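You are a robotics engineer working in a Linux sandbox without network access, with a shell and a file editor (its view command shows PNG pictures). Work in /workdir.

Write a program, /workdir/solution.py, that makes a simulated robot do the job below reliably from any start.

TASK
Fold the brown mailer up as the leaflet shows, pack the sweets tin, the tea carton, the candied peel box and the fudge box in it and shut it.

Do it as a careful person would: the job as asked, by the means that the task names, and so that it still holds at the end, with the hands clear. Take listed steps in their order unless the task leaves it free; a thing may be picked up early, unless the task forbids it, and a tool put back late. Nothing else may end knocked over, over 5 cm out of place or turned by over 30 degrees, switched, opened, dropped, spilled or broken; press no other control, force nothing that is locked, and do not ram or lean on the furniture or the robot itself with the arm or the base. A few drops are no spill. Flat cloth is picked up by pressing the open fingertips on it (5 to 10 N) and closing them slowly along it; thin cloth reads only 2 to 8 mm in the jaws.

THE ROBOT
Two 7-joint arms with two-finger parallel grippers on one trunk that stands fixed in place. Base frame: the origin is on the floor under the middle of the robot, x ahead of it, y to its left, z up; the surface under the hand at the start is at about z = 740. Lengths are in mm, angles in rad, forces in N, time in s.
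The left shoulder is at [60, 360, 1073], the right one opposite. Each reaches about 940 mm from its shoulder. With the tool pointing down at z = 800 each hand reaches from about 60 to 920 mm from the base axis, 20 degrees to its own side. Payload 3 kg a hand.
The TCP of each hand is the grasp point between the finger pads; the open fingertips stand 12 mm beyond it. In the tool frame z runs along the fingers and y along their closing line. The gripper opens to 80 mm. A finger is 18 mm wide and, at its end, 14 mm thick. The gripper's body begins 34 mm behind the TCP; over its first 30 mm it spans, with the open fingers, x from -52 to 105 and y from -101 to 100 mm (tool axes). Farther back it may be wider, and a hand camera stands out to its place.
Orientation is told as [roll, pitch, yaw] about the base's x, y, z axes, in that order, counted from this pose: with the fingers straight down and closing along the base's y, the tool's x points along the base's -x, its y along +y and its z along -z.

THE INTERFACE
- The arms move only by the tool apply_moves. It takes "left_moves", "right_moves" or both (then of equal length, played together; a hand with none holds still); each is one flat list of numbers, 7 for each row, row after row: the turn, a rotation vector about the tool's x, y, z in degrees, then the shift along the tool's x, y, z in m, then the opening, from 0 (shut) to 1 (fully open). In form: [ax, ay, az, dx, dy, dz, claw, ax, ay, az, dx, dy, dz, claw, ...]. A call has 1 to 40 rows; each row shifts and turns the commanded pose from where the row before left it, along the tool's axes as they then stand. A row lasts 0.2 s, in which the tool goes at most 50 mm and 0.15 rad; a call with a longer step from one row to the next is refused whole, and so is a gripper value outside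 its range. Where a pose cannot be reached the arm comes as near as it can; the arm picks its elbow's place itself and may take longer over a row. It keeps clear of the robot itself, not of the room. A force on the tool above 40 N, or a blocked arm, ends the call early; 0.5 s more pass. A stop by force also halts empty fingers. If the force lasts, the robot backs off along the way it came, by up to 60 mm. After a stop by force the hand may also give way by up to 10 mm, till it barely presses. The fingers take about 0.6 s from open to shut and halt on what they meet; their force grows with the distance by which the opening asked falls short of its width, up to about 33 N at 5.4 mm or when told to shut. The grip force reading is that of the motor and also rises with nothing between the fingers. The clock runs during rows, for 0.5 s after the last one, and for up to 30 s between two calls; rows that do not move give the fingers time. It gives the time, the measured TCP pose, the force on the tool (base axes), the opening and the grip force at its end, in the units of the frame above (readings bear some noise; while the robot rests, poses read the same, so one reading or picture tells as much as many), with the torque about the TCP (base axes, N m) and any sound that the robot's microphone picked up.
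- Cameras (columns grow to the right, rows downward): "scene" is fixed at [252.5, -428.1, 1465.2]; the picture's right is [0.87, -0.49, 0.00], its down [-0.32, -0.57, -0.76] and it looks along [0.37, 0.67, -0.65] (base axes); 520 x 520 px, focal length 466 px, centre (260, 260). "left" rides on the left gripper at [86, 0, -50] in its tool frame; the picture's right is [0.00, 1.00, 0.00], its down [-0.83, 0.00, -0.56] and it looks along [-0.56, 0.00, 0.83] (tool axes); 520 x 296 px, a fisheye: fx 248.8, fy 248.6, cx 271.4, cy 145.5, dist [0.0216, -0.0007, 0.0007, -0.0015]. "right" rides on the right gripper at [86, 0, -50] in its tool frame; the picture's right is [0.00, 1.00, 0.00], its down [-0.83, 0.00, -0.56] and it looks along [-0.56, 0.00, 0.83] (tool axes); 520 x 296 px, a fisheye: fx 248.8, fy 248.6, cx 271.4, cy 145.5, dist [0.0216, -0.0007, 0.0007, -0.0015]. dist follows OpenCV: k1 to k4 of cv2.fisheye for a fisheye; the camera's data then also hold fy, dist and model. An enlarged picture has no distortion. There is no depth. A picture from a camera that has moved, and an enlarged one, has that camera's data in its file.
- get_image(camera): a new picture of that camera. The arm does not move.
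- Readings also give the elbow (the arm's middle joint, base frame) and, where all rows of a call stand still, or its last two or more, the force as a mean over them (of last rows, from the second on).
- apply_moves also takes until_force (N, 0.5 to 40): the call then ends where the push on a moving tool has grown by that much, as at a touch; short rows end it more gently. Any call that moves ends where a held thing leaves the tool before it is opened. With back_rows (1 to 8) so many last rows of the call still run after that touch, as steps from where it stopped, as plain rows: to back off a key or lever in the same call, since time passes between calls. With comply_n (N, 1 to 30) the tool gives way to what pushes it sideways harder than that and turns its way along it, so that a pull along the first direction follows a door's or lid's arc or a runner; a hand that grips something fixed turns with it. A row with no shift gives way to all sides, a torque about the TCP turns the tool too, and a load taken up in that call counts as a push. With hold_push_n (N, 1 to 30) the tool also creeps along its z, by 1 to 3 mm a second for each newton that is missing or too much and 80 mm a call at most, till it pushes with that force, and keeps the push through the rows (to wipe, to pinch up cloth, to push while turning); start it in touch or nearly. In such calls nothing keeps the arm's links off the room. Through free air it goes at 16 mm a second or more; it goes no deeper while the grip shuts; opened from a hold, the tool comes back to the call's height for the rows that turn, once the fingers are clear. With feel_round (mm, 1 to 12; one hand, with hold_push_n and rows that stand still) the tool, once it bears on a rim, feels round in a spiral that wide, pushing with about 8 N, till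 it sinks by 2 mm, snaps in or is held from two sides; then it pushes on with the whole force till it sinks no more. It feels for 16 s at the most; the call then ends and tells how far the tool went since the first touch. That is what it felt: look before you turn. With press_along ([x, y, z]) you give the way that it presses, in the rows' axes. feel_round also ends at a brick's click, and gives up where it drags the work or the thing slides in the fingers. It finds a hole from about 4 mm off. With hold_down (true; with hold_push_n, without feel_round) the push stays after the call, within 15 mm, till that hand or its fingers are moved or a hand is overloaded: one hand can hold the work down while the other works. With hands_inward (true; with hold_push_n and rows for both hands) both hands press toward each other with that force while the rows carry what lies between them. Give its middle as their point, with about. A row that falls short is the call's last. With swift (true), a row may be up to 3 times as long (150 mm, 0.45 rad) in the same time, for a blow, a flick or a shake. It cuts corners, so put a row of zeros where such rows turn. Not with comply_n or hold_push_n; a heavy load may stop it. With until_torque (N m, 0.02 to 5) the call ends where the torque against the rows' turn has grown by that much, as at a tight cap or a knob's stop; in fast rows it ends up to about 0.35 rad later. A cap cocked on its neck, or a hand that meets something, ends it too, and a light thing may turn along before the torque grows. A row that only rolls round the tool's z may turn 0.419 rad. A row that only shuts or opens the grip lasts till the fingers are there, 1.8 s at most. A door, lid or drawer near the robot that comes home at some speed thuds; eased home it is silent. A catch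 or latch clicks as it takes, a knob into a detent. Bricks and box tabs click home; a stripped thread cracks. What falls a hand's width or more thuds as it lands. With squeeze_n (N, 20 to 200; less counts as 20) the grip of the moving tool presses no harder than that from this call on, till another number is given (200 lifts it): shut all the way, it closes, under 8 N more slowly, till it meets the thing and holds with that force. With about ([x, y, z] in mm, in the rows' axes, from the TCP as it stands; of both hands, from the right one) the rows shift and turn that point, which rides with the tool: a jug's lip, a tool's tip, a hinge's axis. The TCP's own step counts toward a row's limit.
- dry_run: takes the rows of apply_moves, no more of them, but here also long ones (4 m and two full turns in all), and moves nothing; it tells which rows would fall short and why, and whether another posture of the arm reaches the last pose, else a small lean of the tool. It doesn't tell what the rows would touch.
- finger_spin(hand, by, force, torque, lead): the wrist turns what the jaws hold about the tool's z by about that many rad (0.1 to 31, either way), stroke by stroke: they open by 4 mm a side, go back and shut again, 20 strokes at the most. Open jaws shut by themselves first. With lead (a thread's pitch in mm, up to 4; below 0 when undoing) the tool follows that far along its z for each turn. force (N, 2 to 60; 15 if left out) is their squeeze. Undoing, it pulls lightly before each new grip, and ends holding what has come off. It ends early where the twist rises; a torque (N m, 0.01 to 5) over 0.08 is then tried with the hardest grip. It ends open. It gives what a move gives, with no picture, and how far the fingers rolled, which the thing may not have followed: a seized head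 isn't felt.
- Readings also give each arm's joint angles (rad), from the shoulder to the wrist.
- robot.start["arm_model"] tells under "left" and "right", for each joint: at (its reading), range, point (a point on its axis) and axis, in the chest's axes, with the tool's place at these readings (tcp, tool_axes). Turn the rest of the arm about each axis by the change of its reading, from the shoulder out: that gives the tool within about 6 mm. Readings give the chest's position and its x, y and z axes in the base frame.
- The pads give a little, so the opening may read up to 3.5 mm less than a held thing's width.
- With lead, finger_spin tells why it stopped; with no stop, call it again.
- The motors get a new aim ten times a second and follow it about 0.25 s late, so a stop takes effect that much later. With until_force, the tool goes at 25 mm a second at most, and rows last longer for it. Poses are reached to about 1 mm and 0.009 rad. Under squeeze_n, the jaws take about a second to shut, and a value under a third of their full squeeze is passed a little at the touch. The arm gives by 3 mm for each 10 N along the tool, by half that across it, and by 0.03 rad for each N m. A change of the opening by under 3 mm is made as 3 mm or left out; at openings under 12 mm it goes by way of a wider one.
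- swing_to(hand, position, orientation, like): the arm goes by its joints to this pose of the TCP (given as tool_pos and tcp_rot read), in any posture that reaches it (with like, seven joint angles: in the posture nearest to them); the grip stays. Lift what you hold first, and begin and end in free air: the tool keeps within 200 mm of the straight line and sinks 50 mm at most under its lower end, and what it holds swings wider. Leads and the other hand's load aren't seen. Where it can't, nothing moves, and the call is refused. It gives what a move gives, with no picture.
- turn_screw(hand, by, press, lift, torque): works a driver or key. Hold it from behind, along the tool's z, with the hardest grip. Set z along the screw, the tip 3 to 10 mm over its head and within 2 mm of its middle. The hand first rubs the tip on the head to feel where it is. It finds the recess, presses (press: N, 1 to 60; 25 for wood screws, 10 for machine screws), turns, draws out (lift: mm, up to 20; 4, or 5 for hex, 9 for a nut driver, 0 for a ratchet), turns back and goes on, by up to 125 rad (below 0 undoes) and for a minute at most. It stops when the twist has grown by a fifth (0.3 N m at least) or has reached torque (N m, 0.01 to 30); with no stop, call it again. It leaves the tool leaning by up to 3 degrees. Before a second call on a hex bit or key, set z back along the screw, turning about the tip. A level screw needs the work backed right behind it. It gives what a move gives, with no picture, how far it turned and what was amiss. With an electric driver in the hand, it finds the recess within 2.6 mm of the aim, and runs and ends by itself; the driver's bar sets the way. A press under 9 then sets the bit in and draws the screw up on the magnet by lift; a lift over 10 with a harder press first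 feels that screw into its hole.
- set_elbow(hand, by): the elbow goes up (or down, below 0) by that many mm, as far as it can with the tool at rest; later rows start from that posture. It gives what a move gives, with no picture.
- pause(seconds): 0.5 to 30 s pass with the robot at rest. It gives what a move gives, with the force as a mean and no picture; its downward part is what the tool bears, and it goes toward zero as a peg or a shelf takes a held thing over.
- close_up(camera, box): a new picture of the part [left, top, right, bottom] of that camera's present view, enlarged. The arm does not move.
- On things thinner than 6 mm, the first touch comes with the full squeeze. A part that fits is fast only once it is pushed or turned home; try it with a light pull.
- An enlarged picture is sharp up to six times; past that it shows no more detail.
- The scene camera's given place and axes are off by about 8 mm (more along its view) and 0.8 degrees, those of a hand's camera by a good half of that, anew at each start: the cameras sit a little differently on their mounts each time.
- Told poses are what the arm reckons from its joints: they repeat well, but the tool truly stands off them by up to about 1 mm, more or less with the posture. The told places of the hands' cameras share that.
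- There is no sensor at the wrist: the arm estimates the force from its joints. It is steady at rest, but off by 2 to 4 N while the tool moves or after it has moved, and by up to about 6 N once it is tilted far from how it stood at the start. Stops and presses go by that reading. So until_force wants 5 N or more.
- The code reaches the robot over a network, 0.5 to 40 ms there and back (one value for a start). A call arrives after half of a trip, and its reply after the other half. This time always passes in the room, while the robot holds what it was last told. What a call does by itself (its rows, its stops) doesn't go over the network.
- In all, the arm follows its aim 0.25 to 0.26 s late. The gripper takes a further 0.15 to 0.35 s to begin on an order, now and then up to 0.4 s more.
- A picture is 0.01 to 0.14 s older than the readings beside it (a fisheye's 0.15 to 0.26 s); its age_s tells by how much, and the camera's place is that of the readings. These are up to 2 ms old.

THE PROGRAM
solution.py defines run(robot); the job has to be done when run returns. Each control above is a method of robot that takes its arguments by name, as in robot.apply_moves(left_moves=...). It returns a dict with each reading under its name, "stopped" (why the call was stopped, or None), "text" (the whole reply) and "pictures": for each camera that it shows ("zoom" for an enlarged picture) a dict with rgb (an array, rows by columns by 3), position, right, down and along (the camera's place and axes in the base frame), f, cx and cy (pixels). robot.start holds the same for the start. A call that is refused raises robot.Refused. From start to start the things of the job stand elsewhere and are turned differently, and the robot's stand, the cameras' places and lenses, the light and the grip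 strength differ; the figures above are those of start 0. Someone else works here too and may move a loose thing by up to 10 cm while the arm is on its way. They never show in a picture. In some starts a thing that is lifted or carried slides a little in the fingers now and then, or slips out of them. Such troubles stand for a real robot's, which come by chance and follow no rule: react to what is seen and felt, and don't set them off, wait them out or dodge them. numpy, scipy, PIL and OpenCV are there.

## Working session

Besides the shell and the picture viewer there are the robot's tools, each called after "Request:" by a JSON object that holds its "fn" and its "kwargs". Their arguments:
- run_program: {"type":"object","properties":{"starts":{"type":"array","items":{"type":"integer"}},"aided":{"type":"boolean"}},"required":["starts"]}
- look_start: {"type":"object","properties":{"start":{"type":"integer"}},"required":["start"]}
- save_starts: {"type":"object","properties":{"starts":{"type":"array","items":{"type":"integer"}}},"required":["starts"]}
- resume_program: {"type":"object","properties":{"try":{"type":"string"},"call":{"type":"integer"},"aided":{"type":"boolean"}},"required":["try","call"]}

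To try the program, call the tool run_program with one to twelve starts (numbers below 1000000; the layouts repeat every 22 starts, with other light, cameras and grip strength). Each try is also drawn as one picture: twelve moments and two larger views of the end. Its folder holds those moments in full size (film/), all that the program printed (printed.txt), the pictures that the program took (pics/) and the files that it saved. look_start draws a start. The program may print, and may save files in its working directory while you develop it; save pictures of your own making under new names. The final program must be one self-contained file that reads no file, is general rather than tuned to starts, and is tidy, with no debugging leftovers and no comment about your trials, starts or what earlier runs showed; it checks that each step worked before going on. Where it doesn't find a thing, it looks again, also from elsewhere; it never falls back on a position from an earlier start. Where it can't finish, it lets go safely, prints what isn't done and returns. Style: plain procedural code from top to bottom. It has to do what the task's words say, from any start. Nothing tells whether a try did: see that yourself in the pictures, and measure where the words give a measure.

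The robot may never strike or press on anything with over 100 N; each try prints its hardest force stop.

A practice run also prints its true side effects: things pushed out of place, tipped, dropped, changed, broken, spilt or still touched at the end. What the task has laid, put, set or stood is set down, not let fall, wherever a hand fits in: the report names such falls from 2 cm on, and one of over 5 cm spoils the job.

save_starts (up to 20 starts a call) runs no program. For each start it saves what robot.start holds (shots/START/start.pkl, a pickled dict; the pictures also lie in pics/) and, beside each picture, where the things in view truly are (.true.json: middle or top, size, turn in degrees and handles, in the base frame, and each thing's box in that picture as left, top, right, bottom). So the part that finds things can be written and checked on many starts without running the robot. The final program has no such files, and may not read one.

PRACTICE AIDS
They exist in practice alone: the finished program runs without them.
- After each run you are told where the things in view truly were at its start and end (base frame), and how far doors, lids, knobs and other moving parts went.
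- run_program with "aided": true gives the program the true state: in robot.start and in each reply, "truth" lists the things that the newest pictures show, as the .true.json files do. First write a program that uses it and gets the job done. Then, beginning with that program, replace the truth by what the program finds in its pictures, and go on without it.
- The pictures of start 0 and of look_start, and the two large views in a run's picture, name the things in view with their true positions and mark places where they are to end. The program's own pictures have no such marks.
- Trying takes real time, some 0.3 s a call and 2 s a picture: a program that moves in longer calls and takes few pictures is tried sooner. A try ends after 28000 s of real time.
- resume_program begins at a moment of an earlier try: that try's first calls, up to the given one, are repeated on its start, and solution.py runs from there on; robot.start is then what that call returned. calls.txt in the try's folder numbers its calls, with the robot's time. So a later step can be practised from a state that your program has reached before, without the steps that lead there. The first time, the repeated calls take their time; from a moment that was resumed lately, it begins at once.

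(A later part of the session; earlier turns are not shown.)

```bash
cd /workdir; cat src/e_strokes.py src/y_main.py
```

```text
# ---------------------------------------------------------------- strokes

def reach(hand, pose):
    """The stroke that brings a hand in from wherever it is."""
    return Stroke({hand: [pose]}, None)


def go(hand, step, *poses, **options):
    """A stroke of one hand, step mm a row."""
    return Stroke({hand: list(poses)}, step, **options)


def legs(strokes):
    """For each stroke that brings a hand in, by its number: the hand and all of its way from there on."""
    found, latest = {}, {}
    for i, stroke in enumerate(strokes):
        for hand, path in stroke.paths.items():
            if not stroke.step:
                found[i] = latest[hand] = hand, []
            latest[hand][1].extend(path)
    return found


def perform(stroke):
    spin = min(0.14, stroke.step / 100)
    hand, path = next(iter(stroke.paths.items()))
    try:
        move(stroke.paths, stroke.step, spin)
    except Slip:
        if stroke.holds:
            raise
        done = np.argmin([np.linalg.norm((pose.T - here(hand).T)[:3, 3]) for pose in path])
        move({name: poses[min(done, len(poses) - 1):] for name, poses in stroke.paths.items()}, stroke.step, spin)
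    opening = S.reply[f'{hand}_opening']
    if stroke.holds and not stroke.holds[0] < opening < stroke.holds[1]:
        raise Trouble(f'the {hand} fingers stand {opening:.1f} mm apart')
    if stroke.pause:
        wait(stroke.pause)


def play(strokes, company=True):
    """Plays strokes. Just before the first touch, it makes sure that the mailer is still in its place."""
    ways, rise, S.clicks = legs(strokes), dict.fromkeys(HANDS, 0), 0
    first = next(i for i, stroke in enumerate(strokes) if stroke.step)
    for i, stroke in enumerate(strokes):
        if i == first:
            confirm()
        if not stroke.step:
            stage(*ways[i], company)
        elif not (stroke.till_click and S.clicks > 1):
            perform(stroke._replace(paths={hand: [shifted(pose, z=rise[hand]) for pose in path]
                                           for hand, path in stroke.paths.items()}))
        if stroke.feels:
            rise = {hand: np.clip(measured(hand)[2, 3] - TABLE - 12, 0, 1.5) + 1.1 for hand in HANDS}


def back_off():
    """Sets what is held down on the table or lets go of the card, and draws the hands back along their fingers."""
    for hand in (S.working, OTHER[S.working]):
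        for _ in range(2):
            try:
                if S.holding == hand:
                    S.holding = None
                    if S.reply[f'{hand}_opening'] > 15:
                        if seen_from(S.table, S.aim[hand][:3, 3])[0] < 30:
                            move({hand: [S.source]}, 25)
                        move({hand: [shifted(here(hand), z=20 - here(hand).T[2, 3])]}, 3, touch=6)
                        grip(hand, min(80, S.reply[f'{hand}_opening'] + 7))
                if S.aim[hand][2, 3] < TABLE + 228:
                    if S.reply[f'{hand}_opening'] > S.gap[hand] + 1:
                        grip(hand, min(80, S.reply[f'{hand}_opening'] + 16))
                    move({hand: [backed(here(hand), 60)]}, 15)
                break
            except Trouble as trouble:
                print(f'While drawing back: {trouble}.')


def hinge(end, radius, angle):
    """Where the outer face of the front (end -1) or back wall (end 1) is, in y and z, so far from its crease."""
    c, s = cs(angle)
    return end * (59 + radius * c + 1.5 * s), 1.5 + radius * s - 1.5 * c


def press_down(hand, pose, pull=0):
    return [reach(hand, shifted(pose, z=80)), go(hand, 25, shifted(pose, z=5)), go(hand, 3, shifted(pose, 0, -pull, -5))]


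def lift_off(hand, pose):
    return [go(hand, 30, shifted(pose, z=80))]


def take_hold(hand, pose, gap=50, holds=CARD):
    return [reach(hand, opened(backed(pose, 65), gap)), go(hand, 30, opened(pose, gap)),
            go(hand, 30, pose, pose, holds=holds)]


def let_go(hand, pose, gap=45):
    pose = opened(pose, gap)
    return [go(hand, 30, pose, pose, backed(pose, 65))]


def on_flap(hand):
    """Open fingertips on the flat side flap, to hold the mailer in place."""
    return tips(SIDE[hand] * 200, 0, 0.5, SIDE[hand] * 90, gap=80)


def front_wall_strokes(hand, state):
    """One hand holds the base down. The other lifts the front wall where it juts over the table's edge."""
    other = OTHER[hand]
    hold = tips(SIDE[other] * 25, 20, 5.7, 180, -24, gap=80)

    def finger(angle, feed=0):
        lean = np.interp(angle, (0, 60, 130), (12, 15, 32))
        c, s = cs(lean)
        y, z = np.add(hinge(-1, 61.5 - feed, angle), (12 * s, -12 * c)) if angle < 90 - lean else hinge(-1, 49.5, angle)
        return tips(SIDE[hand] * 38, y - 9 * c, z - 9 * s, 0, lean)

    now = state.get('front wall', 0)
    if now < 25:
        beside = shifted(finger(0, -6), z=-1)
        start = [reach(hand, shifted(beside, 0, -6, 90)), go(hand, 25, shifted(beside, 0, -4, 17)), go(hand, 4, beside),
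                 go(hand, 2, finger(0, 2), finger(6, 4), finger(15, 4)), go(hand, 4, finger(25, 4), finger(35, 4))]
    else:
        start = [reach(hand, shifted(finger(now), 0, -25, 80)), go(hand, 25, shifted(finger(now), 0, -15))]
    rising = [finger(angle, np.interp(angle, (45, 85), (4, 0))) for angle in range(45, 146, 10) if angle > now]
    return [*press_down(other, hold, 2), *start, go(hand, 8, *rising, finger(148)),
            go(hand, 3, finger(158), pause=4),
            go(hand, 15, *map(finger, range(150, 69, -20))), *lift_off(hand, finger(70)), *lift_off(other, hold)]


def front_grip(hand, angle=90, x=55, height=44):
    """The fingers on the upper part of the raised front wall."""
    c, s = cs(angle)
    return tips(SIDE[hand] * x, -59 - height * c, 1.5 + height * s, SIDE[hand] * 90, 90 - angle, SIDE[hand] * 20)


def slide_grip(hand):
    """The fingers on the front wall; once the box is packed, on a side wall and leaning away from the lid's flaps."""
    return tips(SIDE[hand] * 88.5, -30, 48, 0, 32) if S.packed else front_grip(hand, 90, 25)


def slide_strokes(hand, spots):
    """Draws the mailer along the table by one of its walls."""
    poses = [moved(within(flat(*where)) @ tilt(S.mailer), slide_grip(hand)) for where in spots]
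    gap, holds = (34, DOUBLE_WALL) if S.packed else (40, CARD)
    return [*take_hold(hand, poses[0], gap, holds), go(hand, 20, *poses, holds=holds), *let_go(hand, poses[-1], 30)]


def back_crease_strokes(hand, state):
    """Breaks the back crease by tipping the base up. That lifts the lid enough for a finger to get under it."""
    other, side = OTHER[hand], SIDE[hand]
    hold = tips(side * 55, 137, 5.8, side * 90, 0, side * 18, 80)
    tipped = [moved(pivot((0, 59, 1.5), rx(-angle)), front_grip(other, np.interp(angle, (0, 40, 60), (90, 76, 74))))
              for angle in np.linspace(0, 58, 7)]
    return [*press_down(hand, hold, 2), *take_hold(other, tipped[0]),
            go(other, 15, *tipped[1:], pause=3, holds=CARD), go(other, 15, *tipped[:0:-1], holds=CARD),
            *let_go(other, tipped[1]), *lift_off(hand, hold)]


def back_wall_strokes(hand, state):
    """One hand holds the base flat. The other gets under the lid's rim and takes the back wall well past upright."""
    other, side, now = OTHER[hand], SIDE[hand], state.get('back wall', 0)

    def finger(y, z, lean=0):
        c, s = cs(lean)
        return tips(side * 30, y + 9 * c, z - 9 * s, 0, -lean)

    def under_rim(angle):
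        y, z = hinge(1, 232, angle)
        low = np.interp(angle, (8, 15, 35, 60), (20, 20, 12, 16))
        return finger(y, max(4, z - low), np.interp(angle, (10, 40), (0, 8)))

    behind = [finger(*hinge(1, radius, angle), lean) for radius, angle, lean in (
        (220, 72, 8), (217, 90, 8), (217, 105, 10), (215, 118, 20), (200, 128, 28), (140, 133, 28), (85, 136, 28),
        (85, 141, 25))]
    first = finger(302, 4) if now < 25 else shifted(under_rim(now), 0, 20, -12)
    rising = [under_rim(angle) for angle in (5, 10, 15, 20, 25, 30, 37, 45, 55, 65) if angle > now or now < 25]
    return [*press_down(other, on_flap(other)),
            reach(hand, shifted(first, 0, -8, 100)), go(hand, 35, shifted(first, z=76), first),
            go(hand, 12, *rising, under_rim(75)), go(hand, 22, *behind[1:-1]), go(hand, 5, behind[-1], pause=4),
            go(hand, 30, *behind[-3::-1]), *lift_off(hand, behind[0]), *lift_off(other, on_flap(other))]


def ear_pose(side, end, angle, wall, radius, z, yaw, lean, roll, gap):
    """One finger of the hand against the outer face of an ear that is folded to this angle."""
    R = rz(side * yaw) @ rx(lean) @ ry(-side * roll) @ rz(90) @ DOWN
    (c, s), (ca, sa) = cs(wall), cs(angle)
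    up, out, across = np.array([(0, end * c, s), (0, end * s, -c), (side, 0, 0)])
    normal = sa * across + ca * out
    facing = normal @ R
    point = (side * 90, end * 59, 0) + radius * (ca * across - sa * out) + (z - 1.5) * up
    point += normal * (1.5 + 9 * abs(facing[0]) + 7 * abs(facing[1]) + 8 * max(0, facing[2]))
    point[2] = z
    return Pose(frame(R, point - R[:, 1] * np.sign(R[:2, 1] @ (side, 1)) * (gap / 2 + 7) - 12 * R[:, 2]), gap)


def back_ear_strokes(hand):
    side = SIDE[hand]

    def finger(angle):
        return ear_pose(side, 1, angle, *(np.interp(angle, (-20, 20, 40, 60, 80, 100, 135), values) for values in (
            (77, 88, 88, 86, 84, 82, 80), (46, 44, 44, 44, 44, 44, 44), (35, 36, 37, 37, 37, 37, 36),
            (60, 54, 45, 34, 28, 22, 15), (33, 32, 30, 25, 20, 15, 14), (-2, -6, -10, -17, -18, -17, -15))), 80)

    return [reach(hand, shifted(finger(-20), side * 60, 0, 110)), go(hand, 40, shifted(finger(-20), side * 22, 0, 40)),
            go(hand, 15, finger(-20)), go(hand, 11, *map(finger, (*range(-10, 41, 10), *range(55, 136, 16))), pause=4),
            go(hand, 20, *map(finger, (120, 103, 87, 70)), backed(finger(70), 60))]


def front_ear_strokes(hand):
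    """The finger first pushes low down. Else the wall would tip and the ear's edge dig into the side flap."""
    def finger(angle):
        wall, radius, z, roll, gap = (np.interp(angle, (-45, 4, 38, 55, 89, 140), values) for values in (
            (88, 90, 90, 89, 88, 84), (45, 45, 44, 42, 42, 42), (22, 19, 20, 25, 30, 30), (10, 19, 19, 17, 10, 10),
            (0, 0, 0, 20, 80, 80)))
        return ear_pose(SIDE[hand], -1, angle, wall, radius, z, 90, 10, roll, gap)

    return [reach(hand, backed(finger(-48), 70)), go(hand, 30, finger(-48)),
            go(hand, 12, *map(finger, range(-30, 141, 17)), pause=4),
            go(hand, 20, *map(finger, (125, 107, 88, 70)), backed(finger(70), 70))]


def ear_strokes(hand, state):
    """Pushes the ears of one side in that are still out, while the other hand holds the mailer."""
    other = OTHER[hand]
    strokes = press_down(other, on_flap(other))
    for ear, make in (('back ear', back_ear_strokes), ('front ear', front_ear_strokes)):
        if state.get(f'{hand} {ear}', 0) < EAR[0]:
            strokes += make(hand)
    return strokes + lift_off(other, on_flap(other))


def side_wall_strokes(hand, state):
    """The other hand tips the mailer by its tuck, so that this one gets under the flap and rolls it over the ears.

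    A flap that is bent over already is raised by the outer finger and folded down by the inner one.
    """
    other, side = OTHER[hand], SIDE[hand]
    back = np.clip(state.get('back wall', 0), 62, 91)

    def tuck(angle, gap=0, down=0):
        y, z = hinge(1, 212 - down, angle)
        return tips(-side * 42, y - 1.5, z, -side * 90, max(angle - 90, -8), -side * 25, gap)

    def face(x, z, gap=0, low=22, lean=15):
        c, s = cs(lean)
        return tips(side * (x + (14 + gap / 2) * c - low * s), -8, z - (14 + gap / 2) * s - low * c, 0, 0, side * lean, gap)

    def arc(angle, gap, low=10, lean=15):
        c, s = cs(angle)
        return face(93 + 126 * c + 1.5 * s, 1.5 + 126 * s, gap, low, lean)

    def astride(x, z, gap):
        return tips(side * (x + gap / 2), -8, z, gap=gap)

    def pinch(x, lean, gap=0):
        c, s = cs(lean)
        return tips(side * (x - 9 * s), -8, 37 - 9 * c, 0, 0, side * lean, gap)

    def beneath(angle, gap=80):
        (c, s), (cl, sl) = cs(angle), cs(35)
        x, z = 93 + 63 * c + 3 * s - gap / 2 * cl - 7 * sl, 1.5 + 63 * s + gap / 2 * sl - 7 * cl
        return tips(side * x, -8, z, 0, 0, side * 35, gap)

    def front(y, z=52):
        return tips(side * 70, y, z, 0, 5, side * 15)

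    taken, hold = tuck(max(back, 82)), tuck(91, 0, 2)
    half_tipped, tipped = (moved(pivot((-side * 93, 0, 0), ry(-side * angle)), hold) for angle in (9, 18))
    strokes = [reach(other, backed(tuck(back, 70), 60)), go(other, 30, tuck(back, 70)),
               go(other, 20, opened(taken, 6), taken, taken, taken, holds=CARD),
               go(other, 10, shifted(taken, z=-2), hold, holds=CARD)]
    if state.get('front wall', 0) < 87:
        strokes += [reach(hand, front(-100, 110)), go(hand, 30, front(-95)), go(hand, 6, front(-68.5), pause=1),
                    go(hand, 30, front(-90), front(-100, 110))]
    if state.get(f'{hand} wall top', 0) + state.get(f'{hand} inner wall', 0) < 65:
        strokes += [reach(hand, face(228, 170)),
                    go(other, 25, tipped, holds=CARD), go(hand, 25, face(222, 90)), go(hand, 8, face(207, 90)),
                    Stroke({other: [half_tipped, hold], hand: [face(199, 88), face(186, 86)]}, 10, holds=CARD),
                    go(hand, 12, arc(50, 10, 16), arc(60, 25), arc(70, 44, 14, 8), arc(80, 44, 18, 0),
                       astride(109, 110, 44)),
                    go(hand, 8, astride(92, 106, 48), astride(76, 97, 54), astride(62, 84, 56), astride(60, 73, 52)),
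                    go(hand, 6, astride(68, 65, 46), astride(65, 59, 46))]
    else:
        angles = np.linspace(np.clip(state[f'{hand} outer wall'] - 12, 14, 70), 90, 6)
        strokes += [reach(hand, shifted(beneath(angles[0]), side * 25, 0, 110)),
                    go(hand, 20, shifted(beneath(angles[0]), side * 14)),
                    go(hand, 8, *map(beneath, angles), *(beneath(90, gap) for gap in (68, 56, 46, 46))),
                    go(hand, 8, astride(52, 58, 46))]
    rocking = go(hand, 40, *(pinch(89.5, lean) for lean in (8, 0, -5, -10) for _ in range(4)), till_click=True)
    return [*strokes, go(hand, 6, astride(62, 42, 44), astride(67.5, 27, 44)),
            go(hand, 40, *[pinch(84, -10, 30)] * 2, *[pinch(88, -10)] * 4, holds=DOUBLE_WALL), rocking, rocking, rocking,
            go(hand, 20, *[pinch(89.5, -10, 30)] * 3, pinch(89.5, -5, 30), astride(74.5, 110, 30)),
            *let_go(other, hold, 40)]


def over_slot(side, z, gap=0):
    """The hand over one half of the box, with a thing's underside at the height z. It leans away from the lid."""
    return moved(frame(ry(-7 * side), (34 * side, 3, z)), tips(0, 0, 10, 0, 16, 0, gap))


def filling_strokes(hand, state):
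    return [reach(hand, over_slot(SIDE[hand], 90, 45)), go(hand, 30, *(
        over_slot(side, z, 45) for side, z in ((SIDE[hand], 10), (SIDE[hand], 90), (-SIDE[hand], 90), (-SIDE[hand], 10))))]


def tuck_grip(hand, angle=0, down=2.5, lean=8):
    """The fingers on the tuck of the upright lid, turned about the tuck's crease."""
    pose = tips(SIDE[hand] * (lean - 23), 60.3, 212 - down, SIDE[hand] * 90, 0, SIDE[hand] * lean)
    return moved(pivot((0, 60.3, 179.5 - down), rx(angle)), pose)


def wing_strokes(hand, state):
    """One finger pushes the wing round; then the fingers pinch it against the lid, so that it stays folded."""
    other, side = OTHER[hand], SIDE[hand]

    def pad(x, y, gap=55):
        return tips(side * x, y + gap / 2, 135, side * 90, 0, side * 60, gap)

    def push(angle):
        (c, s), radius = cs(angle), np.interp(angle, (90, 120), (43, 48))
        return pad(86.5 + radius * c + 1.5 * s, 60 - radius * s + 1.5 * c + np.interp(angle, (75, 105), (14, 0)))

    def pinch(angle, slack=0):
        c, s = cs(180 - angle)
        gap = 1.5 + (23.5 * s + 1.5) / c
        return pad(63, 61.5 - gap, gap + slack)

    tuck = max(0, state.get('tuck', 0) - 10)
    taken = moved(pivot((0, 60, 64.5), rx(state.get('lid', 0))), tuck_grip(other, tuck, 0, 28))
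    hold = tuck_grip(other, min(tuck, 40), lean=28)
    return [*take_hold(other, taken), go(other, 10, hold),
            reach(hand, pad(190, 100)), go(hand, 30, pad(130, 90)), go(hand, 10, *map(push, range(0, 121, 15))),
            go(hand, 8, pinch(130, 6), pinch(145, 1), pinch(155), *[pinch(165)] * 3, pause=4),
            go(hand, 15, pinch(130, 10), push(120), push(100), push(80), pad(150, 25)),
            go(hand, 30, shifted(pad(150, 25), side * 50, 0, 70)), *let_go(other, hold)]


def tuck_strokes(hand, state):
    angles = np.linspace(max(0, state.get('tuck', 0) - 5), 92, 7)
    return [*take_hold(hand, tuck_grip(hand, angles[0], 0)),
            go(hand, 12, *(tuck_grip(hand, angle) for angle in angles), pause=4, holds=CARD),
            go(hand, 12, tuck_grip(hand, 75), tuck_grip(hand, 55, 0)), *let_go(hand, tuck_grip(hand, 55, 0), 40)]


def lid_strokes(hand, state):
    """The fingers straddle the tuck's crease, steer the tuck in behind the front wall and press the lid home.

    The other hand bears on the top edge of a side wall meanwhile, so that the box stays in place.
    """
    other, side = OTHER[hand], SIDE[hand]

    def cap(tuck):
        c, s = cs(tuck)
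        gap = 57 * s - 12
        return tips(0, 64 - gap / 2, 181 + 57 * c, side * 90, gap=gap)

    def straddle(lid, tuck, on_tuck, on_lid, slack=0):
        (c, s), (ct, st) = cs(lid), cs(tuck)
        along, inward = np.array([(-s, c), (-c, -s)])
        crease = (60, 64.5) + 115 * along
        front = crease + on_tuck * (ct * along + st * inward) + 1.5 * (st * along - ct * inward)
        rear = crease - on_lid * along - (1.5 + slack) * inward
        span = rear - front
        return tips(0, *(front + rear) / 2, side * 90, np.degrees(np.arctan2(span[1], span[0])), 0, np.linalg.norm(span))

    def push(lid, on_lid, lean, gap):
        (c, s), (cl, sl) = cs(lid), cs(lean)
        y, z = 60 - (115 - on_lid) * s + 1.5 * c, 64.5 + (115 - on_lid) * c + 1.5 * s
        return tips(0, y - gap / 2 * cl, z - gap / 2 * sl, side * 90, lean, 0, gap)

    now, home = state.get('lid', 0), push(91.5, 38, 0, 80)
    if now > 65:
        return [*press_down(hand, shifted(push(now, 38, 0, 80), z=8))[:2], go(hand, 5, home, pause=1), *lift_off(hand, home)]
    over, *bending = (moved(pivot((0, 60, 64.5), rx(now)), pose) for pose in (
        shifted(cap(32), z=45), *map(cap, (32, 45, 60, 75, 90)), straddle(0, 102, 46, 9, 2), straddle(0, 112, 40, 14)))
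    closing = [straddle(*values) for values in (
        (20, 112, 39, 22), (30, 112, 37, 27), (40, 112, 36, 31), (52, 114, 34, 35), (60, 114, 32, 38), (66, 112, 30, 40),
        (70, 110, 27, 40)) if values[0] > now] + [push(74, 38, 18, 55), push(80, 38, 10, 70), push(86, 38, 3, 80), home]
    hold = tips(-side * 95, 0, 65, -side * 90, 0, -side * 36, 70)
    return [*press_down(other, hold), reach(hand, over), go(hand, 30, bending[0]),
            go(hand, 8, *bending[1:], *closing, pause=1), *lift_off(hand, home), *lift_off(other, hold)]


# The leaflet's steps: how each is done, which hands can do it, and the creases that it folds.
EAR = 71, 80, 135
STEPS = [Step('raising the front wall', front_wall_strokes, HANDS, {'front wall': (72, 90, 130)}),
         Step('breaking the back crease', back_crease_strokes, HANDS, {'back wall': (6, 13, 90)}),
         Step('raising the back wall', back_wall_strokes, HANDS, {'back wall': (60, 78, 120)}),
         *(Step(f'folding the {hand} ears in', ear_strokes, [hand], {f'{hand} back ear': EAR, f'{hand} front ear': EAR})
           for hand in HANDS),
         *(Step(f'rolling the {hand} side wall over', side_wall_strokes, [hand], {f'{hand} outer wall': (80, 90, 90)})
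           for hand in HANDS),
         Step('packing the goods', filling_strokes, HANDS, {}),
         *(Step(f'folding the {hand} wing', wing_strokes, [hand], {f'{hand} wing': (85, 94, 130)}) for hand in HANDS),
         Step('folding the tuck', tuck_strokes, HANDS, {'tuck': (36, 52, 110)}),
         Step('shutting the lid', lid_strokes, HANDS, {'lid': (84, 90, 90), 'tuck': (75, 90, 99)})]


def side_wall(hand, *angles):
    return dict(zip((f'{hand} outer wall', f'{hand} wall top', f'{hand} inner wall'), angles))


def after(step, state):
    """The state in which a step should leave the mailer. A side wall holds its ears and their walls square."""
    state = {**state, **{crease: usual for crease, (_, usual, _) in step.creases.items()}}
    if step.strokes is side_wall_strokes:
        hand = step.hands[0]
        state.update({**side_wall(hand, 90, 80, 100), f'{hand} back ear': 90, f'{hand} front ear': 90,
                      'front wall': 89, 'back wall': 90})
    return state


def outcomes(step):
    """The states in which a step may have left the mailer. A side wall that is not latched springs half open."""
    states = [after(step, S.mailer), S.mailer]
    if step.strokes is side_wall_strokes and S.clicks < 2:
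        states += [{**S.mailer, **side_wall(step.hands[0], 50, *bends)} for bends in ((37, 9), (40, 36), (52, 56))]
    return states


def held_square(state):
    """The creases that latched side walls hold, so that their angles need no fitting."""
    hands = [hand for hand in HANDS if state.get(f'{hand} wall top', 0) > 60 and state[f'{hand} outer wall'] > 80]
    parts = [f'{hand} {part}' for hand in hands for part in ('outer wall', 'front ear', 'back ear')]
    return parts + ['front wall', 'back wall'] * (len(hands) == 2)

# ---------------------------------------------------------------- the job

def fold(number):
    """Does one of the leaflet's steps, and again if the pictures show that it did not take."""
    step = STEPS[number]
    for attempt in range(4):
        if number == 0 and S.mailer.get('front wall', 0) < 25:
            bring_to_edge()
        if attempt and step.strokes is lid_strokes and S.mailer.get('lid', 0) < 25 and not S.objected:
            print('The lid did not go down; its wings are folded anew.')
            fold(number - 3)
            fold(number - 2)
        if number and S.mailer.get('lid', 0) < 15:
            make_room(number)
        if not step.creases:
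            return pack()
        try:
            play(easiest_way(step, S.mailer)[1])
        except Trouble as trouble:
            print(f'While {step.name}: {trouble}.')
            back_off()
        latched = step.strokes is not side_wall_strokes or S.clicks > 1 or attempt > 1
        inspect(outcomes(step), step.creases)
        if latched and all(S.mailer[crease] >= least - 2 * attempt for crease, (least, _, _) in step.creases.items()):
            return
    raise Trouble(f'{step.name} did not work')


def begin(robot):
    S.robot, S.reply, S.clicks, S.objected, S.cast, S.layers = robot, robot.start, 0, False, {}, {}
    S.mounts = {camera: np.zeros(6) for camera in CAMERAS}
    S.aim = {hand: measured(hand) for hand in HANDS}
    S.gap = {hand: S.reply[f'{hand}_opening'] for hand in HANDS}
    S.working, S.holding, S.piles = 'left', None, {1: 3, -1: 3}
    S.packed, S.mishaps, S.doubts = [], [], []
    load_arms(robot.start)


def run(robot):
    begin(robot)
    done = 0
    try:
        uncover(survey())
        for done in range(len(STEPS)):
            fold(done)
        print('The mailer is folded, packed and shut.')
    except (Trouble, robot.Refused) as trouble:
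        back_off()
        print(f'Stopped, as {trouble}. Not done: {", ".join(step.name for step in STEPS[done:])}.')
```

```bash
cd /workdir; cat src/f_plan.py src/h_pack.py
```

```text
# ---------------------------------------------------------------- where the mailer should lie

def spot(state):
    return np.array([state['x'], state['y'], state['yaw']])


def put(state, where):
    return {**state, **dict(zip(('x', 'y', 'yaw'), where))}


def at_spots(spots, points):
    """Points of the mailer's frame in the base frame, for each of many spots (x, y, yaw)."""
    (c, s), (x, y, z) = cs(spots[..., 2:]), np.asarray(points, float).T
    return np.stack([spots[..., :1] + c * x - s * y, spots[..., 1:2] + s * x + c * y, TABLE + z + 0 * c], -1)


def glide(start, end, count):
    """Spots on the way from one to another, with the middle of the blank going straight."""
    t = np.linspace(0, 1, count + 1)[1:, None]
    start, end = start[..., None, :], end[..., None, :]
    spots = start + t * np.concatenate([(end - start)[..., :2], wrap((end - start)[..., 2:])], -1)
    first, middle, last = (at_spots(where, [(0, 60, 0)])[..., 0, :2] for where in (start, spots, end))
    spots[..., :2] += first + t * (last - first) - middle
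    return spots


def outline(state):
    """Points along the edges of the mailer's pieces, in its own frame."""
    frames = pieces(put(state, (0, 0, 0)))
    return np.vstack([carry(T, SLABS[name].points[::4]) for name, T in frames.items()]) - (0, 0, TABLE)


def in_the_way(spots, card, edge):
    """A cost for card that runs into other things, and for a base that is not this far from the table's edge."""
    points = at_spots(spots, card)
    fixed = np.maximum(0, 1 - room_gap(points, ('wall', 'tall', 'low')) / 16) ** 2
    loose = np.maximum(0, 1 - room_gap(points, ('goods',)) / 12) ** 2
    base = seen_from(S.table, at_spots(spots, [(-93, -59, 0), (93, -59, 0), (93, 59, 0), (-93, 59, 0)]))[..., 0]
    return 2 * fixed.sum(-1) + 0.5 * loose.sum(-1) + (np.maximum(0, edge - base.min(-1)) / 8) ** 2


def brushing(spots, path, card=None):
    """A cost for a hand that comes close to other things on its path; to the mailer too, if its points are given."""
    balls = [hand_balls(pose.T[:3, :3], pose.T[:3, 3], pose.gap) for pose in path]
    middles, radii = (np.concatenate(part) for part in zip(*balls))
    kept = np.unique(np.round(np.c_[middles / 16, radii]), axis=0, return_index=True)[1]
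    points = at_spots(spots, middles[kept])
    gap = np.minimum(room_gap(points, ('wall', 'tall')) - 18, room_gap(points, ('low', 'goods')) - 6)
    if card:
        gap = np.minimum(gap, card.query(points, distance_upper_bound=80)[0] - 22)
    return (np.maximum(0, radii[kept] - gap).max(-1) / 8) ** 2


def unsupported(spots, path):
    """A cost for open fingertips that would press on card where it juts over the table's edge."""
    pressing = [backed(pose, -12).T[:3, 3] for pose in path if pose.gap == 80 and pose.T[2, 3] < 20]
    inside = seen_from(S.table, at_spots(spots, pressing))[..., 0].min(-1) if pressing else np.inf
    return (np.maximum(0, 12 - inside) / 5) ** 2


def stretching(spots, hand, path):
    """A quick guess at the strain of a path, by how far it takes the wrist from the shoulder."""
    wrists = at_spots(spots, [backed(pose, 210).T[:3, 3] for pose in path]) - S.arms[hand].point[1]
    far = np.linalg.norm(wrists, axis=-1)
    return (np.maximum(0, np.maximum(far - 730, 330 - far)).max(-1) / 20) ** 2


def effort(strokes, state, limit=np.inf):
    """How hard strokes are on a mailer in this state. The sum is broken off at the limit."""
    total = 0
    for hand, path in legs(strokes).values():
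        if total < limit:
            total += brushing(spot(state), path) + unsupported(spot(state), path) + ease(hand, path, state, False)
    return total


def easiest_way(step, state, limit=np.inf):
    """The least effort with which a step can be done, and its strokes."""
    ways = [step.strokes(hand, state) for hand in step.hands]
    best, chosen = limit, ways[-1]
    for strokes in ways:
        cost = effort(strokes, state, best) if best > 0.3 else np.inf
        if cost < best:
            best, chosen = cost, strokes
    return best, chosen


def outlook(number):
    """The steps from this one on: each with the state that it will meet, and whether it is bound to this spot."""
    state, ahead = dict(S.mailer), []
    for i, step in enumerate(STEPS[number:], number):
        ahead.append((step, state, i == number))
        state = after(step, state)
    return ahead


def best_spot(spots, costs, ahead, edge):
    """Of spots with their own costs, the one at which the steps ahead are easiest."""
    rough = costs.copy()
    for step, state, bound in ahead:
        kept = np.argsort(rough)[:400 if rough.any() else None] if step != ahead[0][0] else np.arange(len(spots))
        card = in_the_way(spots[kept], outline(state), edge)
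        ways = np.min([sum(brushing(spots[kept], path) + unsupported(spots[kept], path)
                           + stretching(spots[kept], hand, path) for hand, path in legs(step.strokes(hand, state)).values()) for hand in step.hands], 0)
        spots, costs, rough = spots[kept], costs[kept] + (card if bound else 0), rough[kept]
        rough += card + ways if bound else 0.2 * np.minimum(5, card + ways)
    best, chosen = np.inf, spots[np.argmin(rough)]
    for tried in range(24):
        i = np.argmin(rough)
        if rough[i] > best - 0.3 or (tried >= 8 and best < 6):
            break
        total = costs[i]
        for step, state, bound in ahead:
            if total < best:
                cost = easiest_way(step, put(state, spots[i]), best - total if bound else 5)[0]
                total += cost if bound else 0.2 * cost
        if total < best:
            best, chosen = total, spots[i]
        rough[np.linalg.norm((spots - spots[i]) / (35, 35, 9), axis=1) < 1] = np.inf
    return chosen, best


def awkward(spots):
    """A mild cost for spots that are not in front of the robot, with the lid away from it."""
    bearing = np.degrees(np.arctan2(spots[:, 1], spots[:, 0]))
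    return ((np.hypot(spots[:, 0], spots[:, 1]) - 500) / 120) ** 2 + (wrap(spots[:, 2] + 90 - 0.4 * bearing) / 30) ** 2


def spot_at_edge():
    """A spot where the front wall juts over the table's edge, so that a finger can get under it."""
    v, yaw = (values.ravel() for values in np.meshgrid(np.arange(-400, 600, 12), np.arange(-130, -49, 4)))
    c, s = cs(yaw)
    spots = carry(S.table, np.c_[-120.5 * s - 38 * np.abs(c) - 35, v, 0 * v])
    spots[:, 2] = yaw + heading(S.table)
    far = np.linalg.norm((spots - spot(S.mailer))[:, :2], axis=1) / 300 + np.abs(wrap(spots[:, 2] - S.mailer['yaw'])) / 90
    return best_spot(spots, 0.3 * awkward(spots) + far + (c / 0.25) ** 2, outlook(0)[:1], -30)


def spot_for(number):
    """A spot to which the mailer can be slid, and that suits this step and, if possible, the later ones."""
    spots = spot(S.mailer) + np.mgrid[-320:321:20, -320:321:20, -72:73:8].reshape(3, -1).T
    spots = spots[awkward(spots) < 4]
    spots = spots[in_the_way(spots, outline(S.mailer), 12) < 6]
    way = in_the_way(glide(spot(S.mailer), spots, 6)[:, :5], outline(S.mailer)[::2], -30).max(1)
    grip_ease = np.min([stretching(spots, hand, [slide_grip(hand)]) for hand in HANDS], 0)
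    return best_spot(spots, 0.5 * awkward(spots) + way + grip_ease, outlook(number), 12)


def overhang():
    """How far the flat front wall juts over the table's edge, at the least, where a finger would lift it."""
    return -seen_from(S.table, carry(place(), [(-38, -120.5, 0), (38, -120.5, 0)]))[:, 0].max()


def way_to(goal_spot):
    """Spots by which the flat blank gets to the goal with the least contact with other things."""
    start, card, random = spot(S.mailer), outline(S.mailer)[::2], np.random.default_rng(0)
    best = glide(start, goal_spot, 3)[:2]
    for spread in (1, 0.7, 0.45, 0.3, 0.15):
        vias = best + spread * random.normal(size=(250, 2, 3)) * (60, 60, 20)
        vias[0] = best
        stops = np.concatenate([np.tile(start, (250, 1, 1)), vias, np.tile(goal_spot, (250, 1, 1))], 1)
        ways = glide(stops[:, :-1], stops[:, 1:], 6)
        lengths = np.linalg.norm(np.dstack([np.diff(stops[..., :2], axis=1), 3.5 * wrap(np.diff(stops[..., 2]))]), axis=2)
        pick = np.argmin((lengths * (1 + in_the_way(ways, card, -25).mean(2))).sum(1))
        best = vias[pick]
    return np.vstack([glide(a, b, 1 + int(length / 20)) for a, b, length in
                      zip(stops[pick], stops[pick, 1:], lengths[pick])])


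def in_corner(corner, side, facing, out=0, z=0):
    """A shut finger in a corner of the blank's outline, or so far out of it."""
    (x, y), (c, s) = CORNERS[corner][0], cs(CORNERS[corner][1])
    return tips(side * (x + out * c), y + out * s, z, facing * side * 90)


def carry_strokes(fingers, spots):
    """Two shut fingers enclose the flat blank by corners of its outline and shove it along."""
    def both(step, T, *offsets, feels=False):
        return Stroke({hand: [moved(at, in_corner(*finger, *offset)) for at in T for offset in offsets]
                       for hand, finger in fingers.items()}, step, feels=feels)

    frames = [within(flat(*where)) for where in spots]
    return [*(reach(hand, in_corner(*finger, 16, 50)) for hand, finger in fingers.items()),
            both(15, [np.eye(4)], (14, 10), (14, 3)), both(0.7, [np.eye(4)], (14, -1), feels=True),
            both(4, [np.eye(4)], (14, 0), (14, 0), (14, 0), (0, 0)), both(12, frames, (0, 0)),
            both(6, frames[-1:], (5, 0), (7, 10)), both(30, frames[-1:], (7, 70))]


def shove(spots):
    """The strokes that take the blank farthest along these spots with one setting of the fingers, and its way."""
    spots = np.vstack([spot(S.mailer), spots])
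    options = []
    for corners, side, facings in product(CORNER_PAIRS, (1, -1), ((1, 1), (1, -1), (-1, 1))):
        fingers = {hand: (corner, side * SIDE[hand], facing) for hand, corner, facing in zip(HANDS, corners, facings)}
        poses = {hand: in_corner(*finger) for hand, finger in fingers.items()}
        left, right = points = [at_spots(spots, [pose.T[:3, 3]])[:, 0] for pose in poses.values()]
        cost = sum(brushing(spots, [pose]) + stretching(spots, hand, [pose]) for hand, pose in poses.items())
        cost += np.interp(left[:, 1] - right[:, 1], (-300, -130, 30, 100, 140), (60, 7, 6, 1, 0)) + (min(facings) < 0) / 2
        cost += (np.maximum(0, -6 - seen_from(S.table, points)[..., 0].min(0)) / 5) ** 2
        worst = np.maximum.accumulate(cost)
        options += [(worst[n] + 6 * (1 - n / (len(spots) - 1)) + 2 * (n < len(spots) - 1), n, fingers)
                    for n in range(len(spots) - 1, 0, -3)]
    best, chosen = 25, None
    for cost, n, fingers in sorted(options, key=lambda option: option[0])[:60]:
        if cost < best - 0.3:
            strokes = carry_strokes(fingers, spots[1:n + 1])
            cost += effort(strokes, S.mailer, best - cost)
            if cost < best:
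                best, chosen = cost, (strokes, spots[:n + 1])
    if not chosen:
        raise Trouble('the fingers cannot get at the blank')
    return chosen


def relocate(strokes, way):
    """Plays strokes that move the mailer along a way, and sees how far it got."""
    try:
        play(strokes, company=False)
    except Trouble as trouble:
        print(f'While moving the mailer: {trouble}.')
        back_off()
    return inspect([put(S.mailer, way[i]) for i in (-1, 0, len(way) // 2)])


def holding_down(hand, away):
    """A pose in which a hand easily holds the flat blank down, well away from a point."""
    poses = []
    for point in carry(place(), [(0, 0, 0), (0, 150, 0), (-150, 0, 0), (150, 0, 0), (-70, -70, 0), (70, -70, 0)]):
        x, y, _ = point - S.arms[hand].point[0]
        pose = moved(within(flat(*point[:2], np.degrees(np.arctan2(y, x)) - 90)), tips(0, 0, 6, 0, 24, gap=80))
        poses.append((effort(press_down(hand, pose), S.mailer) + max(0, 260 - np.linalg.norm(point - away)) / 15, pose))
    return min(poses, key=lambda option: option[0])[1]


def napkin_strokes(hand, start, pull):
    """Pinches cloth up and draws it along the table."""
    end = shifted(start, *pull[:2], 8)
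    return [*press_down(hand, start), go(hand, 30, *(opened(shifted(start, z=-5), gap) for gap in range(63, -1, -7))),
            go(hand, 4, *[opened(shifted(start, z=-5), 0)] * 3, opened(shifted(start, z=8), 0)),
            go(hand, 8, opened(end, 0), *[end] * 4), *lift_off(hand, end)]


def uncover(views):
    """Draws the edge of the yellow napkin off the blank, which would else drag all of it along."""
    points = table_grid(S.table, *MAP)
    for _ in range(2):
        yellow = from_above(views, [(view.hue < (0.2, -0.5)).all(2) for view in views], points)[0] > 0.7
        blobs = ndimage.label(ndimage.binary_closing(yellow & (S.layers['goods'][1] > 30), iterations=2))[0]
        napkin = blobs == 1 + np.argmax(np.bincount(blobs.ravel(), minlength=2)[1:])
        outside = distances(footprint(S.mailer, S.table, *MAP) > 0)
        edge = points[napkin & (outside == 0)]
        if len(edge) < 10 or napkin.sum() < 400:
            return
        line = edge.mean(0) + np.arange(0, 61, 4)[:, None] * unit(points[napkin].mean(0) - edge.mean(0))
        first = np.argmax(np.minimum(on_map(outside, line), 10))
        pull = (line[1] - line[0]) @ place()[:3, :3] * (first + 10)
        T = within(flat(*line[first, :2], np.degrees(np.arctan2(*(line[1] - line[0])[1::-1])) - 90))
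        hand, other = sorted(HANDS, key=lambda hand: np.linalg.norm(S.arms[hand].point[0] - line[0]))
        ways = [napkin_strokes(hand, moved(T, tips(0, 0, 3, yaw, gap=70)), pull) for yaw in (0, 180)]
        hold = holding_down(other, line[0])
        views = relocate([*press_down(other, hold), *min(ways, key=lambda strokes: effort(strokes, S.mailer)),
                          *lift_off(other, hold)], [spot(S.mailer)])


def bring_to_edge():
    """Shoves the flat blank to where its front wall can be lifted."""
    target = None
    for _ in range(6):
        if 22 < overhang() < 52 and easiest_way(STEPS[0], S.mailer)[0] < (3 if target is None else 8):
            return
        if target is None:
            target = spot_at_edge()[0]
        relocate(*shove(way_to(target)))
    raise Trouble("the blank does not get to the table's edge")


def make_room(number):
    """Slides the mailer if this step would be hard to do where it lies."""
    for _ in range(3):
        cost = easiest_way(STEPS[number], S.mailer)[0] + in_the_way(spot(S.mailer), outline(S.mailer), 8)
        target, better = spot_for(number) if cost > 2.5 else (None, np.inf)
        if not better < cost + 2:
            return
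        way = np.vstack([spot(S.mailer), glide(spot(S.mailer), target, 6)])
        strokes = easiest_way(Step('', lambda hand, _: slide_strokes(hand, way), HANDS, {}), S.mailer)[1]
        make_way(*legs(strokes)[0])
        relocate(strokes, way)
        if np.linalg.norm((spot(S.mailer) - target) / (20, 20, 8)) < 1:
            return



# ---------------------------------------------------------------- packing

def grasp(item, yaw, z=0, gap=0):
    """The hand at one of the goods, or so far above. At yaw 0 and 180 it holds it by its width."""
    return moved(within(place(item)) @ frame(rz(90 + yaw), (0, 0, z)), tips(0, 0, 10, 0, 16, 0, gap))


def clearance(path):
    """A cost for a hand that comes close to other things or to the mailer on its path."""
    return brushing(spot(S.mailer), dense(path, 40, 0.3), cKDTree(surface(S.mailer)))


def carrying(item):
    """The easiest way to take one of the goods low over the table to the box: its cost, hand, yaw and path."""
    gap, options = GOODS[item['name']][0][1] + 22, []
    for yaw in (0, 180):
        down, up = [grasp(item, yaw, z, gap) for z in (90, 0)], grasp(item, yaw, 36, gap)
        ways = []
        for (x, y), swerve in product(((-190, -15), (190, -15), (0, -170)), (0, 70, 140)):
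            entry = tips(x, y, 46, 0, 16, 0, gap)
            middle = between(up, entry, 2)[0]
            way = [up, shifted(middle, *swerve * unit((middle.T[:3, 3] - (0, 60, 0)) * (1, 1, 0))), entry]
            length = sum(np.linalg.norm((a.T - b.T)[:3, 3]) for a, b in zip(way, way[1:]))
            inside = min(seen_from(S.table, carry(place(), pose.T[:3, 3]))[0] for pose in way)
            ways.append((clearance(down + way) + length / 400 + np.interp(inside, (-25, 25), (2.5, 0)), way))
        cost, way = min(ways, key=lambda option: option[0])
        onward = [over_slot(side, 85, gap) for side in (1, -1)]
        options += [(cost + ease(hand, down + way + onward, None, False) + 3 * S.mishaps.count((item['name'], hand)),
                     hand, yaw, way) for hand in HANDS]
    return min(options, key=lambda option: option[0])


def on_top(item, lean):
    """Shut fingertips on the top of one of the goods, in a frame under its middle."""
    return tips(0, 0, GOODS[item['name']][0][2] + 9 * abs(cs(lean)[1]), 0, lean)


def drawing_path(item, yaw, lean, target):
    start, end = (moved(within(flat(state['x'], state['y'], yaw)), on_top(item, lean)) for state in (item, target))
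    return [backed(start, 90), backed(start, 3), shifted(start, z=-2.2), shifted(end, z=-2.2), backed(end, 90)]


def drawing(item):
    """The easiest way to draw one of the goods to where it can be taken: its cost, hand, yaw, lean and target."""
    card, turns = cKDTree(surface(S.mailer)), np.array([(item['x'], item['y'], yaw) for yaw in range(0, 360, 15)])
    presses = []
    for hand, lean in product(HANDS, (12, 30, -12, -28, -44)):
        path = [on_top(item, lean), backed(on_top(item, lean), 90)]
        costs = brushing(turns, path, card) + stretching(turns, hand, path) + abs(lean) / 60
        costs += 3 * S.mishaps.count((item['name'], hand))
        presses += [(cost, hand, yaw, lean) for cost, yaw in zip(costs, turns[:, 2])]
    presses = sorted((cost + ease(hand, drawing_path(item, yaw, lean, item), None, False), hand, yaw, lean)
                     for cost, hand, yaw, lean in sorted(presses)[:30])
    spots = spot(item) + np.mgrid[-300:301:20, -300:301:20, :1].reshape(3, -1).T
    ways = spot(item) + np.linspace(0.2, 1, 5)[:, None] * (spots - spot(item))[:, None]
    corners = at_spots(ways, SLABS[item['name']].points[::4])
    room = np.minimum(np.minimum(room_gap(corners), card.query(corners)[0]), seen_from(S.table, corners)[..., 0])
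    later = np.linalg.norm(spots - spot(item), axis=1) / 200 + (np.maximum(0, 15 - room.min(-1)) ** 2).sum(1) / 100
    later += np.min([brushing(spots, path, card) + np.min([stretching(spots, hand, path) for hand in HANDS], 0)
                     for path in ([tips(0, 0, 10, yaw, 16, 0, 68)] for yaw in (90, -90))], 0)
    best = (np.inf,)
    for first, hand, yaw, lean in presses[:3]:
        turned, path = ways * (1, 1, 0) + (0, 0, yaw), [on_top(item, lean)]
        rough = later + (brushing(turned, path, card) + stretching(turned, hand, path)).max(1)
        for _ in range(5):
            i = np.argmin(rough)
            if rough[i] < best[0] - 1:
                target = put(item, spots[i])
                cost = rough[i] + ease(hand, drawing_path(item, yaw, lean, target), None, False) + carrying(target)[0]
                best = min(best, (cost, hand, yaw, lean, target), key=lambda option: option[0])
            rough[np.linalg.norm(spots - spots[i], axis=1) < 60] = np.inf
    return best


def without(name, plan):
    """Plans for one of the goods, with only the others as things to keep clear of."""
    item = S.goods.pop(name)
    map_goods()
    result = plan(item)
    S.goods[name] = item
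    map_goods()
    return result


def make_way(hand, path):
    """Takes the other hand to its lookout or, if it would be in this one's way there, back near its shoulder."""
    other, swept = OTHER[hand], [arm_now(hand)[0]]
    for _, joints in ranked_postures(hand, path, None, False)[:1]:
        for pose in dense(path):
            (joints,), shape, _ = follow(hand, joints[None], place() @ pose.T)
            swept.append(whole_arm(hand, shape, pose.gap)[0][0])
    tree = cKDTree(np.vstack(swept[1:] or swept))

    def hindrance(pose):
        for cost, joints in ranked_postures(other, [pose], None, False)[:1]:
            middles, radii = whole_arm(other, forward(other, joints[None]), pose.gap)
            return cost + (max(0, (100 + radii - tree.query(middles)[0]).max()) / 12) ** 2
        return np.inf

    parked = [moved(within(flat(*S.arms[other].point[0, :2], yaw)), tips(0, 320, 320, gap=80)) for yaw in (-90, -125, -55)]
    pose = min(parked, key=hindrance)
    look_from(other, pose if hindrance(lookout(other)) > hindrance(pose) + 3 else lookout(other))


def sight(hand, name, path):
    """Looks at one of the goods from where a path begins. Gives it as it lies now, if that is near where it was."""
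    before = S.goods[name]
    make_way(hand, path)
    stage(hand, path)
    wait(0.5)
    if not find_goods([take(hand)], name, 130, 0.4):
        del S.goods[name]
        raise Trouble('it is not where it was')
    item = S.goods[name]
    item['yaw'] = before['yaw'] + wrap(item['yaw'] - before['yaw'], 180)
    if np.linalg.norm((spot(item) - spot(before)) / (20, 20, 12)) > 1:
        raise Trouble('it does not lie as it did')
    return item


def pick_up(hand, down, size):
    if move({hand: [opened(down[0], down[0].gap), backed(down[1], 25)]}, 25, touch=9) or move({hand: down[1:]}, 5, 0.05, 9):
        raise Trouble('a finger has met something')
    if abs(grip(hand) + 1.5 - size) > 4:
        raise Trouble('the fingers have missed it')
    S.holding, S.source = hand, opened(shifted(down[1], z=36), 0)


def set_down(hand, path):
    """Lowers what the hand holds along a path until it rests, lets go and rises."""
    move({hand: path}, 2, touch=6)
    grip(hand, min(80, S.reply[f'{hand}_opening'] + 6.5))
    S.holding = None
    move({hand: [backed(here(hand), 85)]}, 25)


def draw_nearer(name, hand, yaw, lean, target):
    """Draws one of the goods over the table with a light press on its top."""
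    item = sight(hand, name, drawing_path(S.goods[name], yaw, lean, target))
    hover, near, start, end, clear = drawing_path(item, yaw, lean, target)
    if move({hand: [hover, backed(near, 22)]}, 25, touch=9) or move({hand: [near]}, 4, touch=9):
        raise Trouble('a finger has met something')
    move({hand: [start]}, 0.7)
    S.goods[name] = target
    move({hand: [end]}, 10)
    move({hand: [clear]}, 25)


def held_offset(hand, name, view):
    """How far along its length what the hand holds sits off the middle of the fingers."""
    level = measured(hand) @ np.linalg.inv(tips(0, 0, 10, 0, 16).T)
    state = dict(name=name, x=level[0, 3], y=level[1, 3], z=level[2, 3] - TABLE, yaw=heading(level) + 90)
    found, share = fit([view], state, dict(x=10, y=10, z=2), (25, 14, 8, 4, 2))
    return (place(found)[:3, 3] - level[:3, 3]) @ level[:3, 1] if share > 0.4 else 0


def put_in(name, hand, yaw, way):
    """Takes one of the goods to the box and sets it down in the half that is less full."""
    width = GOODS[name][0][1]
    side = min(S.piles, key=S.piles.get)
    down = [grasp(S.goods[name], yaw, z, width + 22) for z in (90, 0)]
    item = sight(hand, name, down + way + [over_slot(side, 85, width)])
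    pick_up(hand, [grasp(item, yaw, z, width + 22) for z in (90, 0)], width)
    move({hand: [grasp(item, yaw, 36), *(opened(pose, 0) for pose in way[1:])]}, 35)
    entry = way[-1].T[:3, 3] * (1, 1, 0)
    for _ in range(3):
        wait(0.5)
        views, known = [take(camera) for camera in HANDS], S.mailer
        if locate(views, [known]) < 0.35:
            S.mailer = known
        offset = held_offset(hand, name, views[HANDS.index(hand)])
        if abs(S.reply[f'{hand}_opening'] + 1.5 - width) > 4 or abs(offset) > 22:
            raise Trouble('it has slipped in the fingers')
        high, near, low = (shifted(over_slot(side, z), y=-offset) for z in (85, S.piles[side] + 13, S.piles[side] + 1))
        outside = tips(*entry[:2] * 0.8, 92, 0, 16)
        move({hand: [outside, high]}, 35)
        if not move({hand: [near]}, 5, touch=7) or here(hand).T[2, 3] < 66:
            set_down(hand, [low])
            S.piles[side] += 20
            S.packed.append(name)
            del S.goods[name]
            return move({hand: [opened(outside, S.gap[hand])]}, 35)
        move({hand: [high, outside, opened(way[-1], 0)]}, 30)
    raise Trouble('it does not go into the box')


def in_box(name, views):
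    """Tells whether the pictures show the colour of one of the goods inside the box."""
    inside = table_grid(place(), (-64, 65), (-36, 45), 4, 30)
    return max(from_above([view], [likeness(view, name) > 0.6], inside)[0].mean() for view in views) > 0.06


def look_for(name):
    """Looks for one of the goods in the box and all over the table, from more places until it is found."""
    views = look_at_mailer()
    locate(views, [S.mailer])
    if in_box(name, views):
        S.piles[min(S.piles, key=S.piles.get)] += 20
        return S.packed.append(name)
    for x, y in ((-330, 0), (330, 0), (-330, 230), (330, 230), (0, -150)):
        hand = 'right' if x > 0 else 'left'
        look_from(hand, tips(x, y - 130, 300, 0, -15, gap=80))
        wait(0.5)
        views.append(take(hand))
        if find_goods(views, name):
            return


def pack_one(left):
    """Packs the one of these goods that is easiest to take, or first brings one nearer."""
    plans = {name: without(name, carrying) for name in left}
    action = put_in
    if min(plan[0] for plan in plans.values()) > 4:
        nearer = {name: without(name, drawing) for name in left}
        if min(plan[0] for plan in nearer.values()) + 1 < min(plan[0] for plan in plans.values()):
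            plans, action = nearer, draw_nearer
    name = min(left, key=lambda name: plans[name][0])
    try:
        action(name, *plans[name][1:])
    except Trouble as trouble:
        print(f'While packing the {name}: {trouble}.')
        S.mishaps.append((name, plans[name][1]))
        if S.holding:
            S.goods.pop(name, None)
        back_off()


def pack():
    for _ in range(20):
        left = [name for name in GOODS if name not in S.packed]
        lost = [name for name in left if name not in S.goods]
        if not left:
            return inspect([S.mailer])
        if lost:
            look_for(lost[0])
        else:
            pack_one(left)
    raise Trouble('not all of the goods are packed')
```

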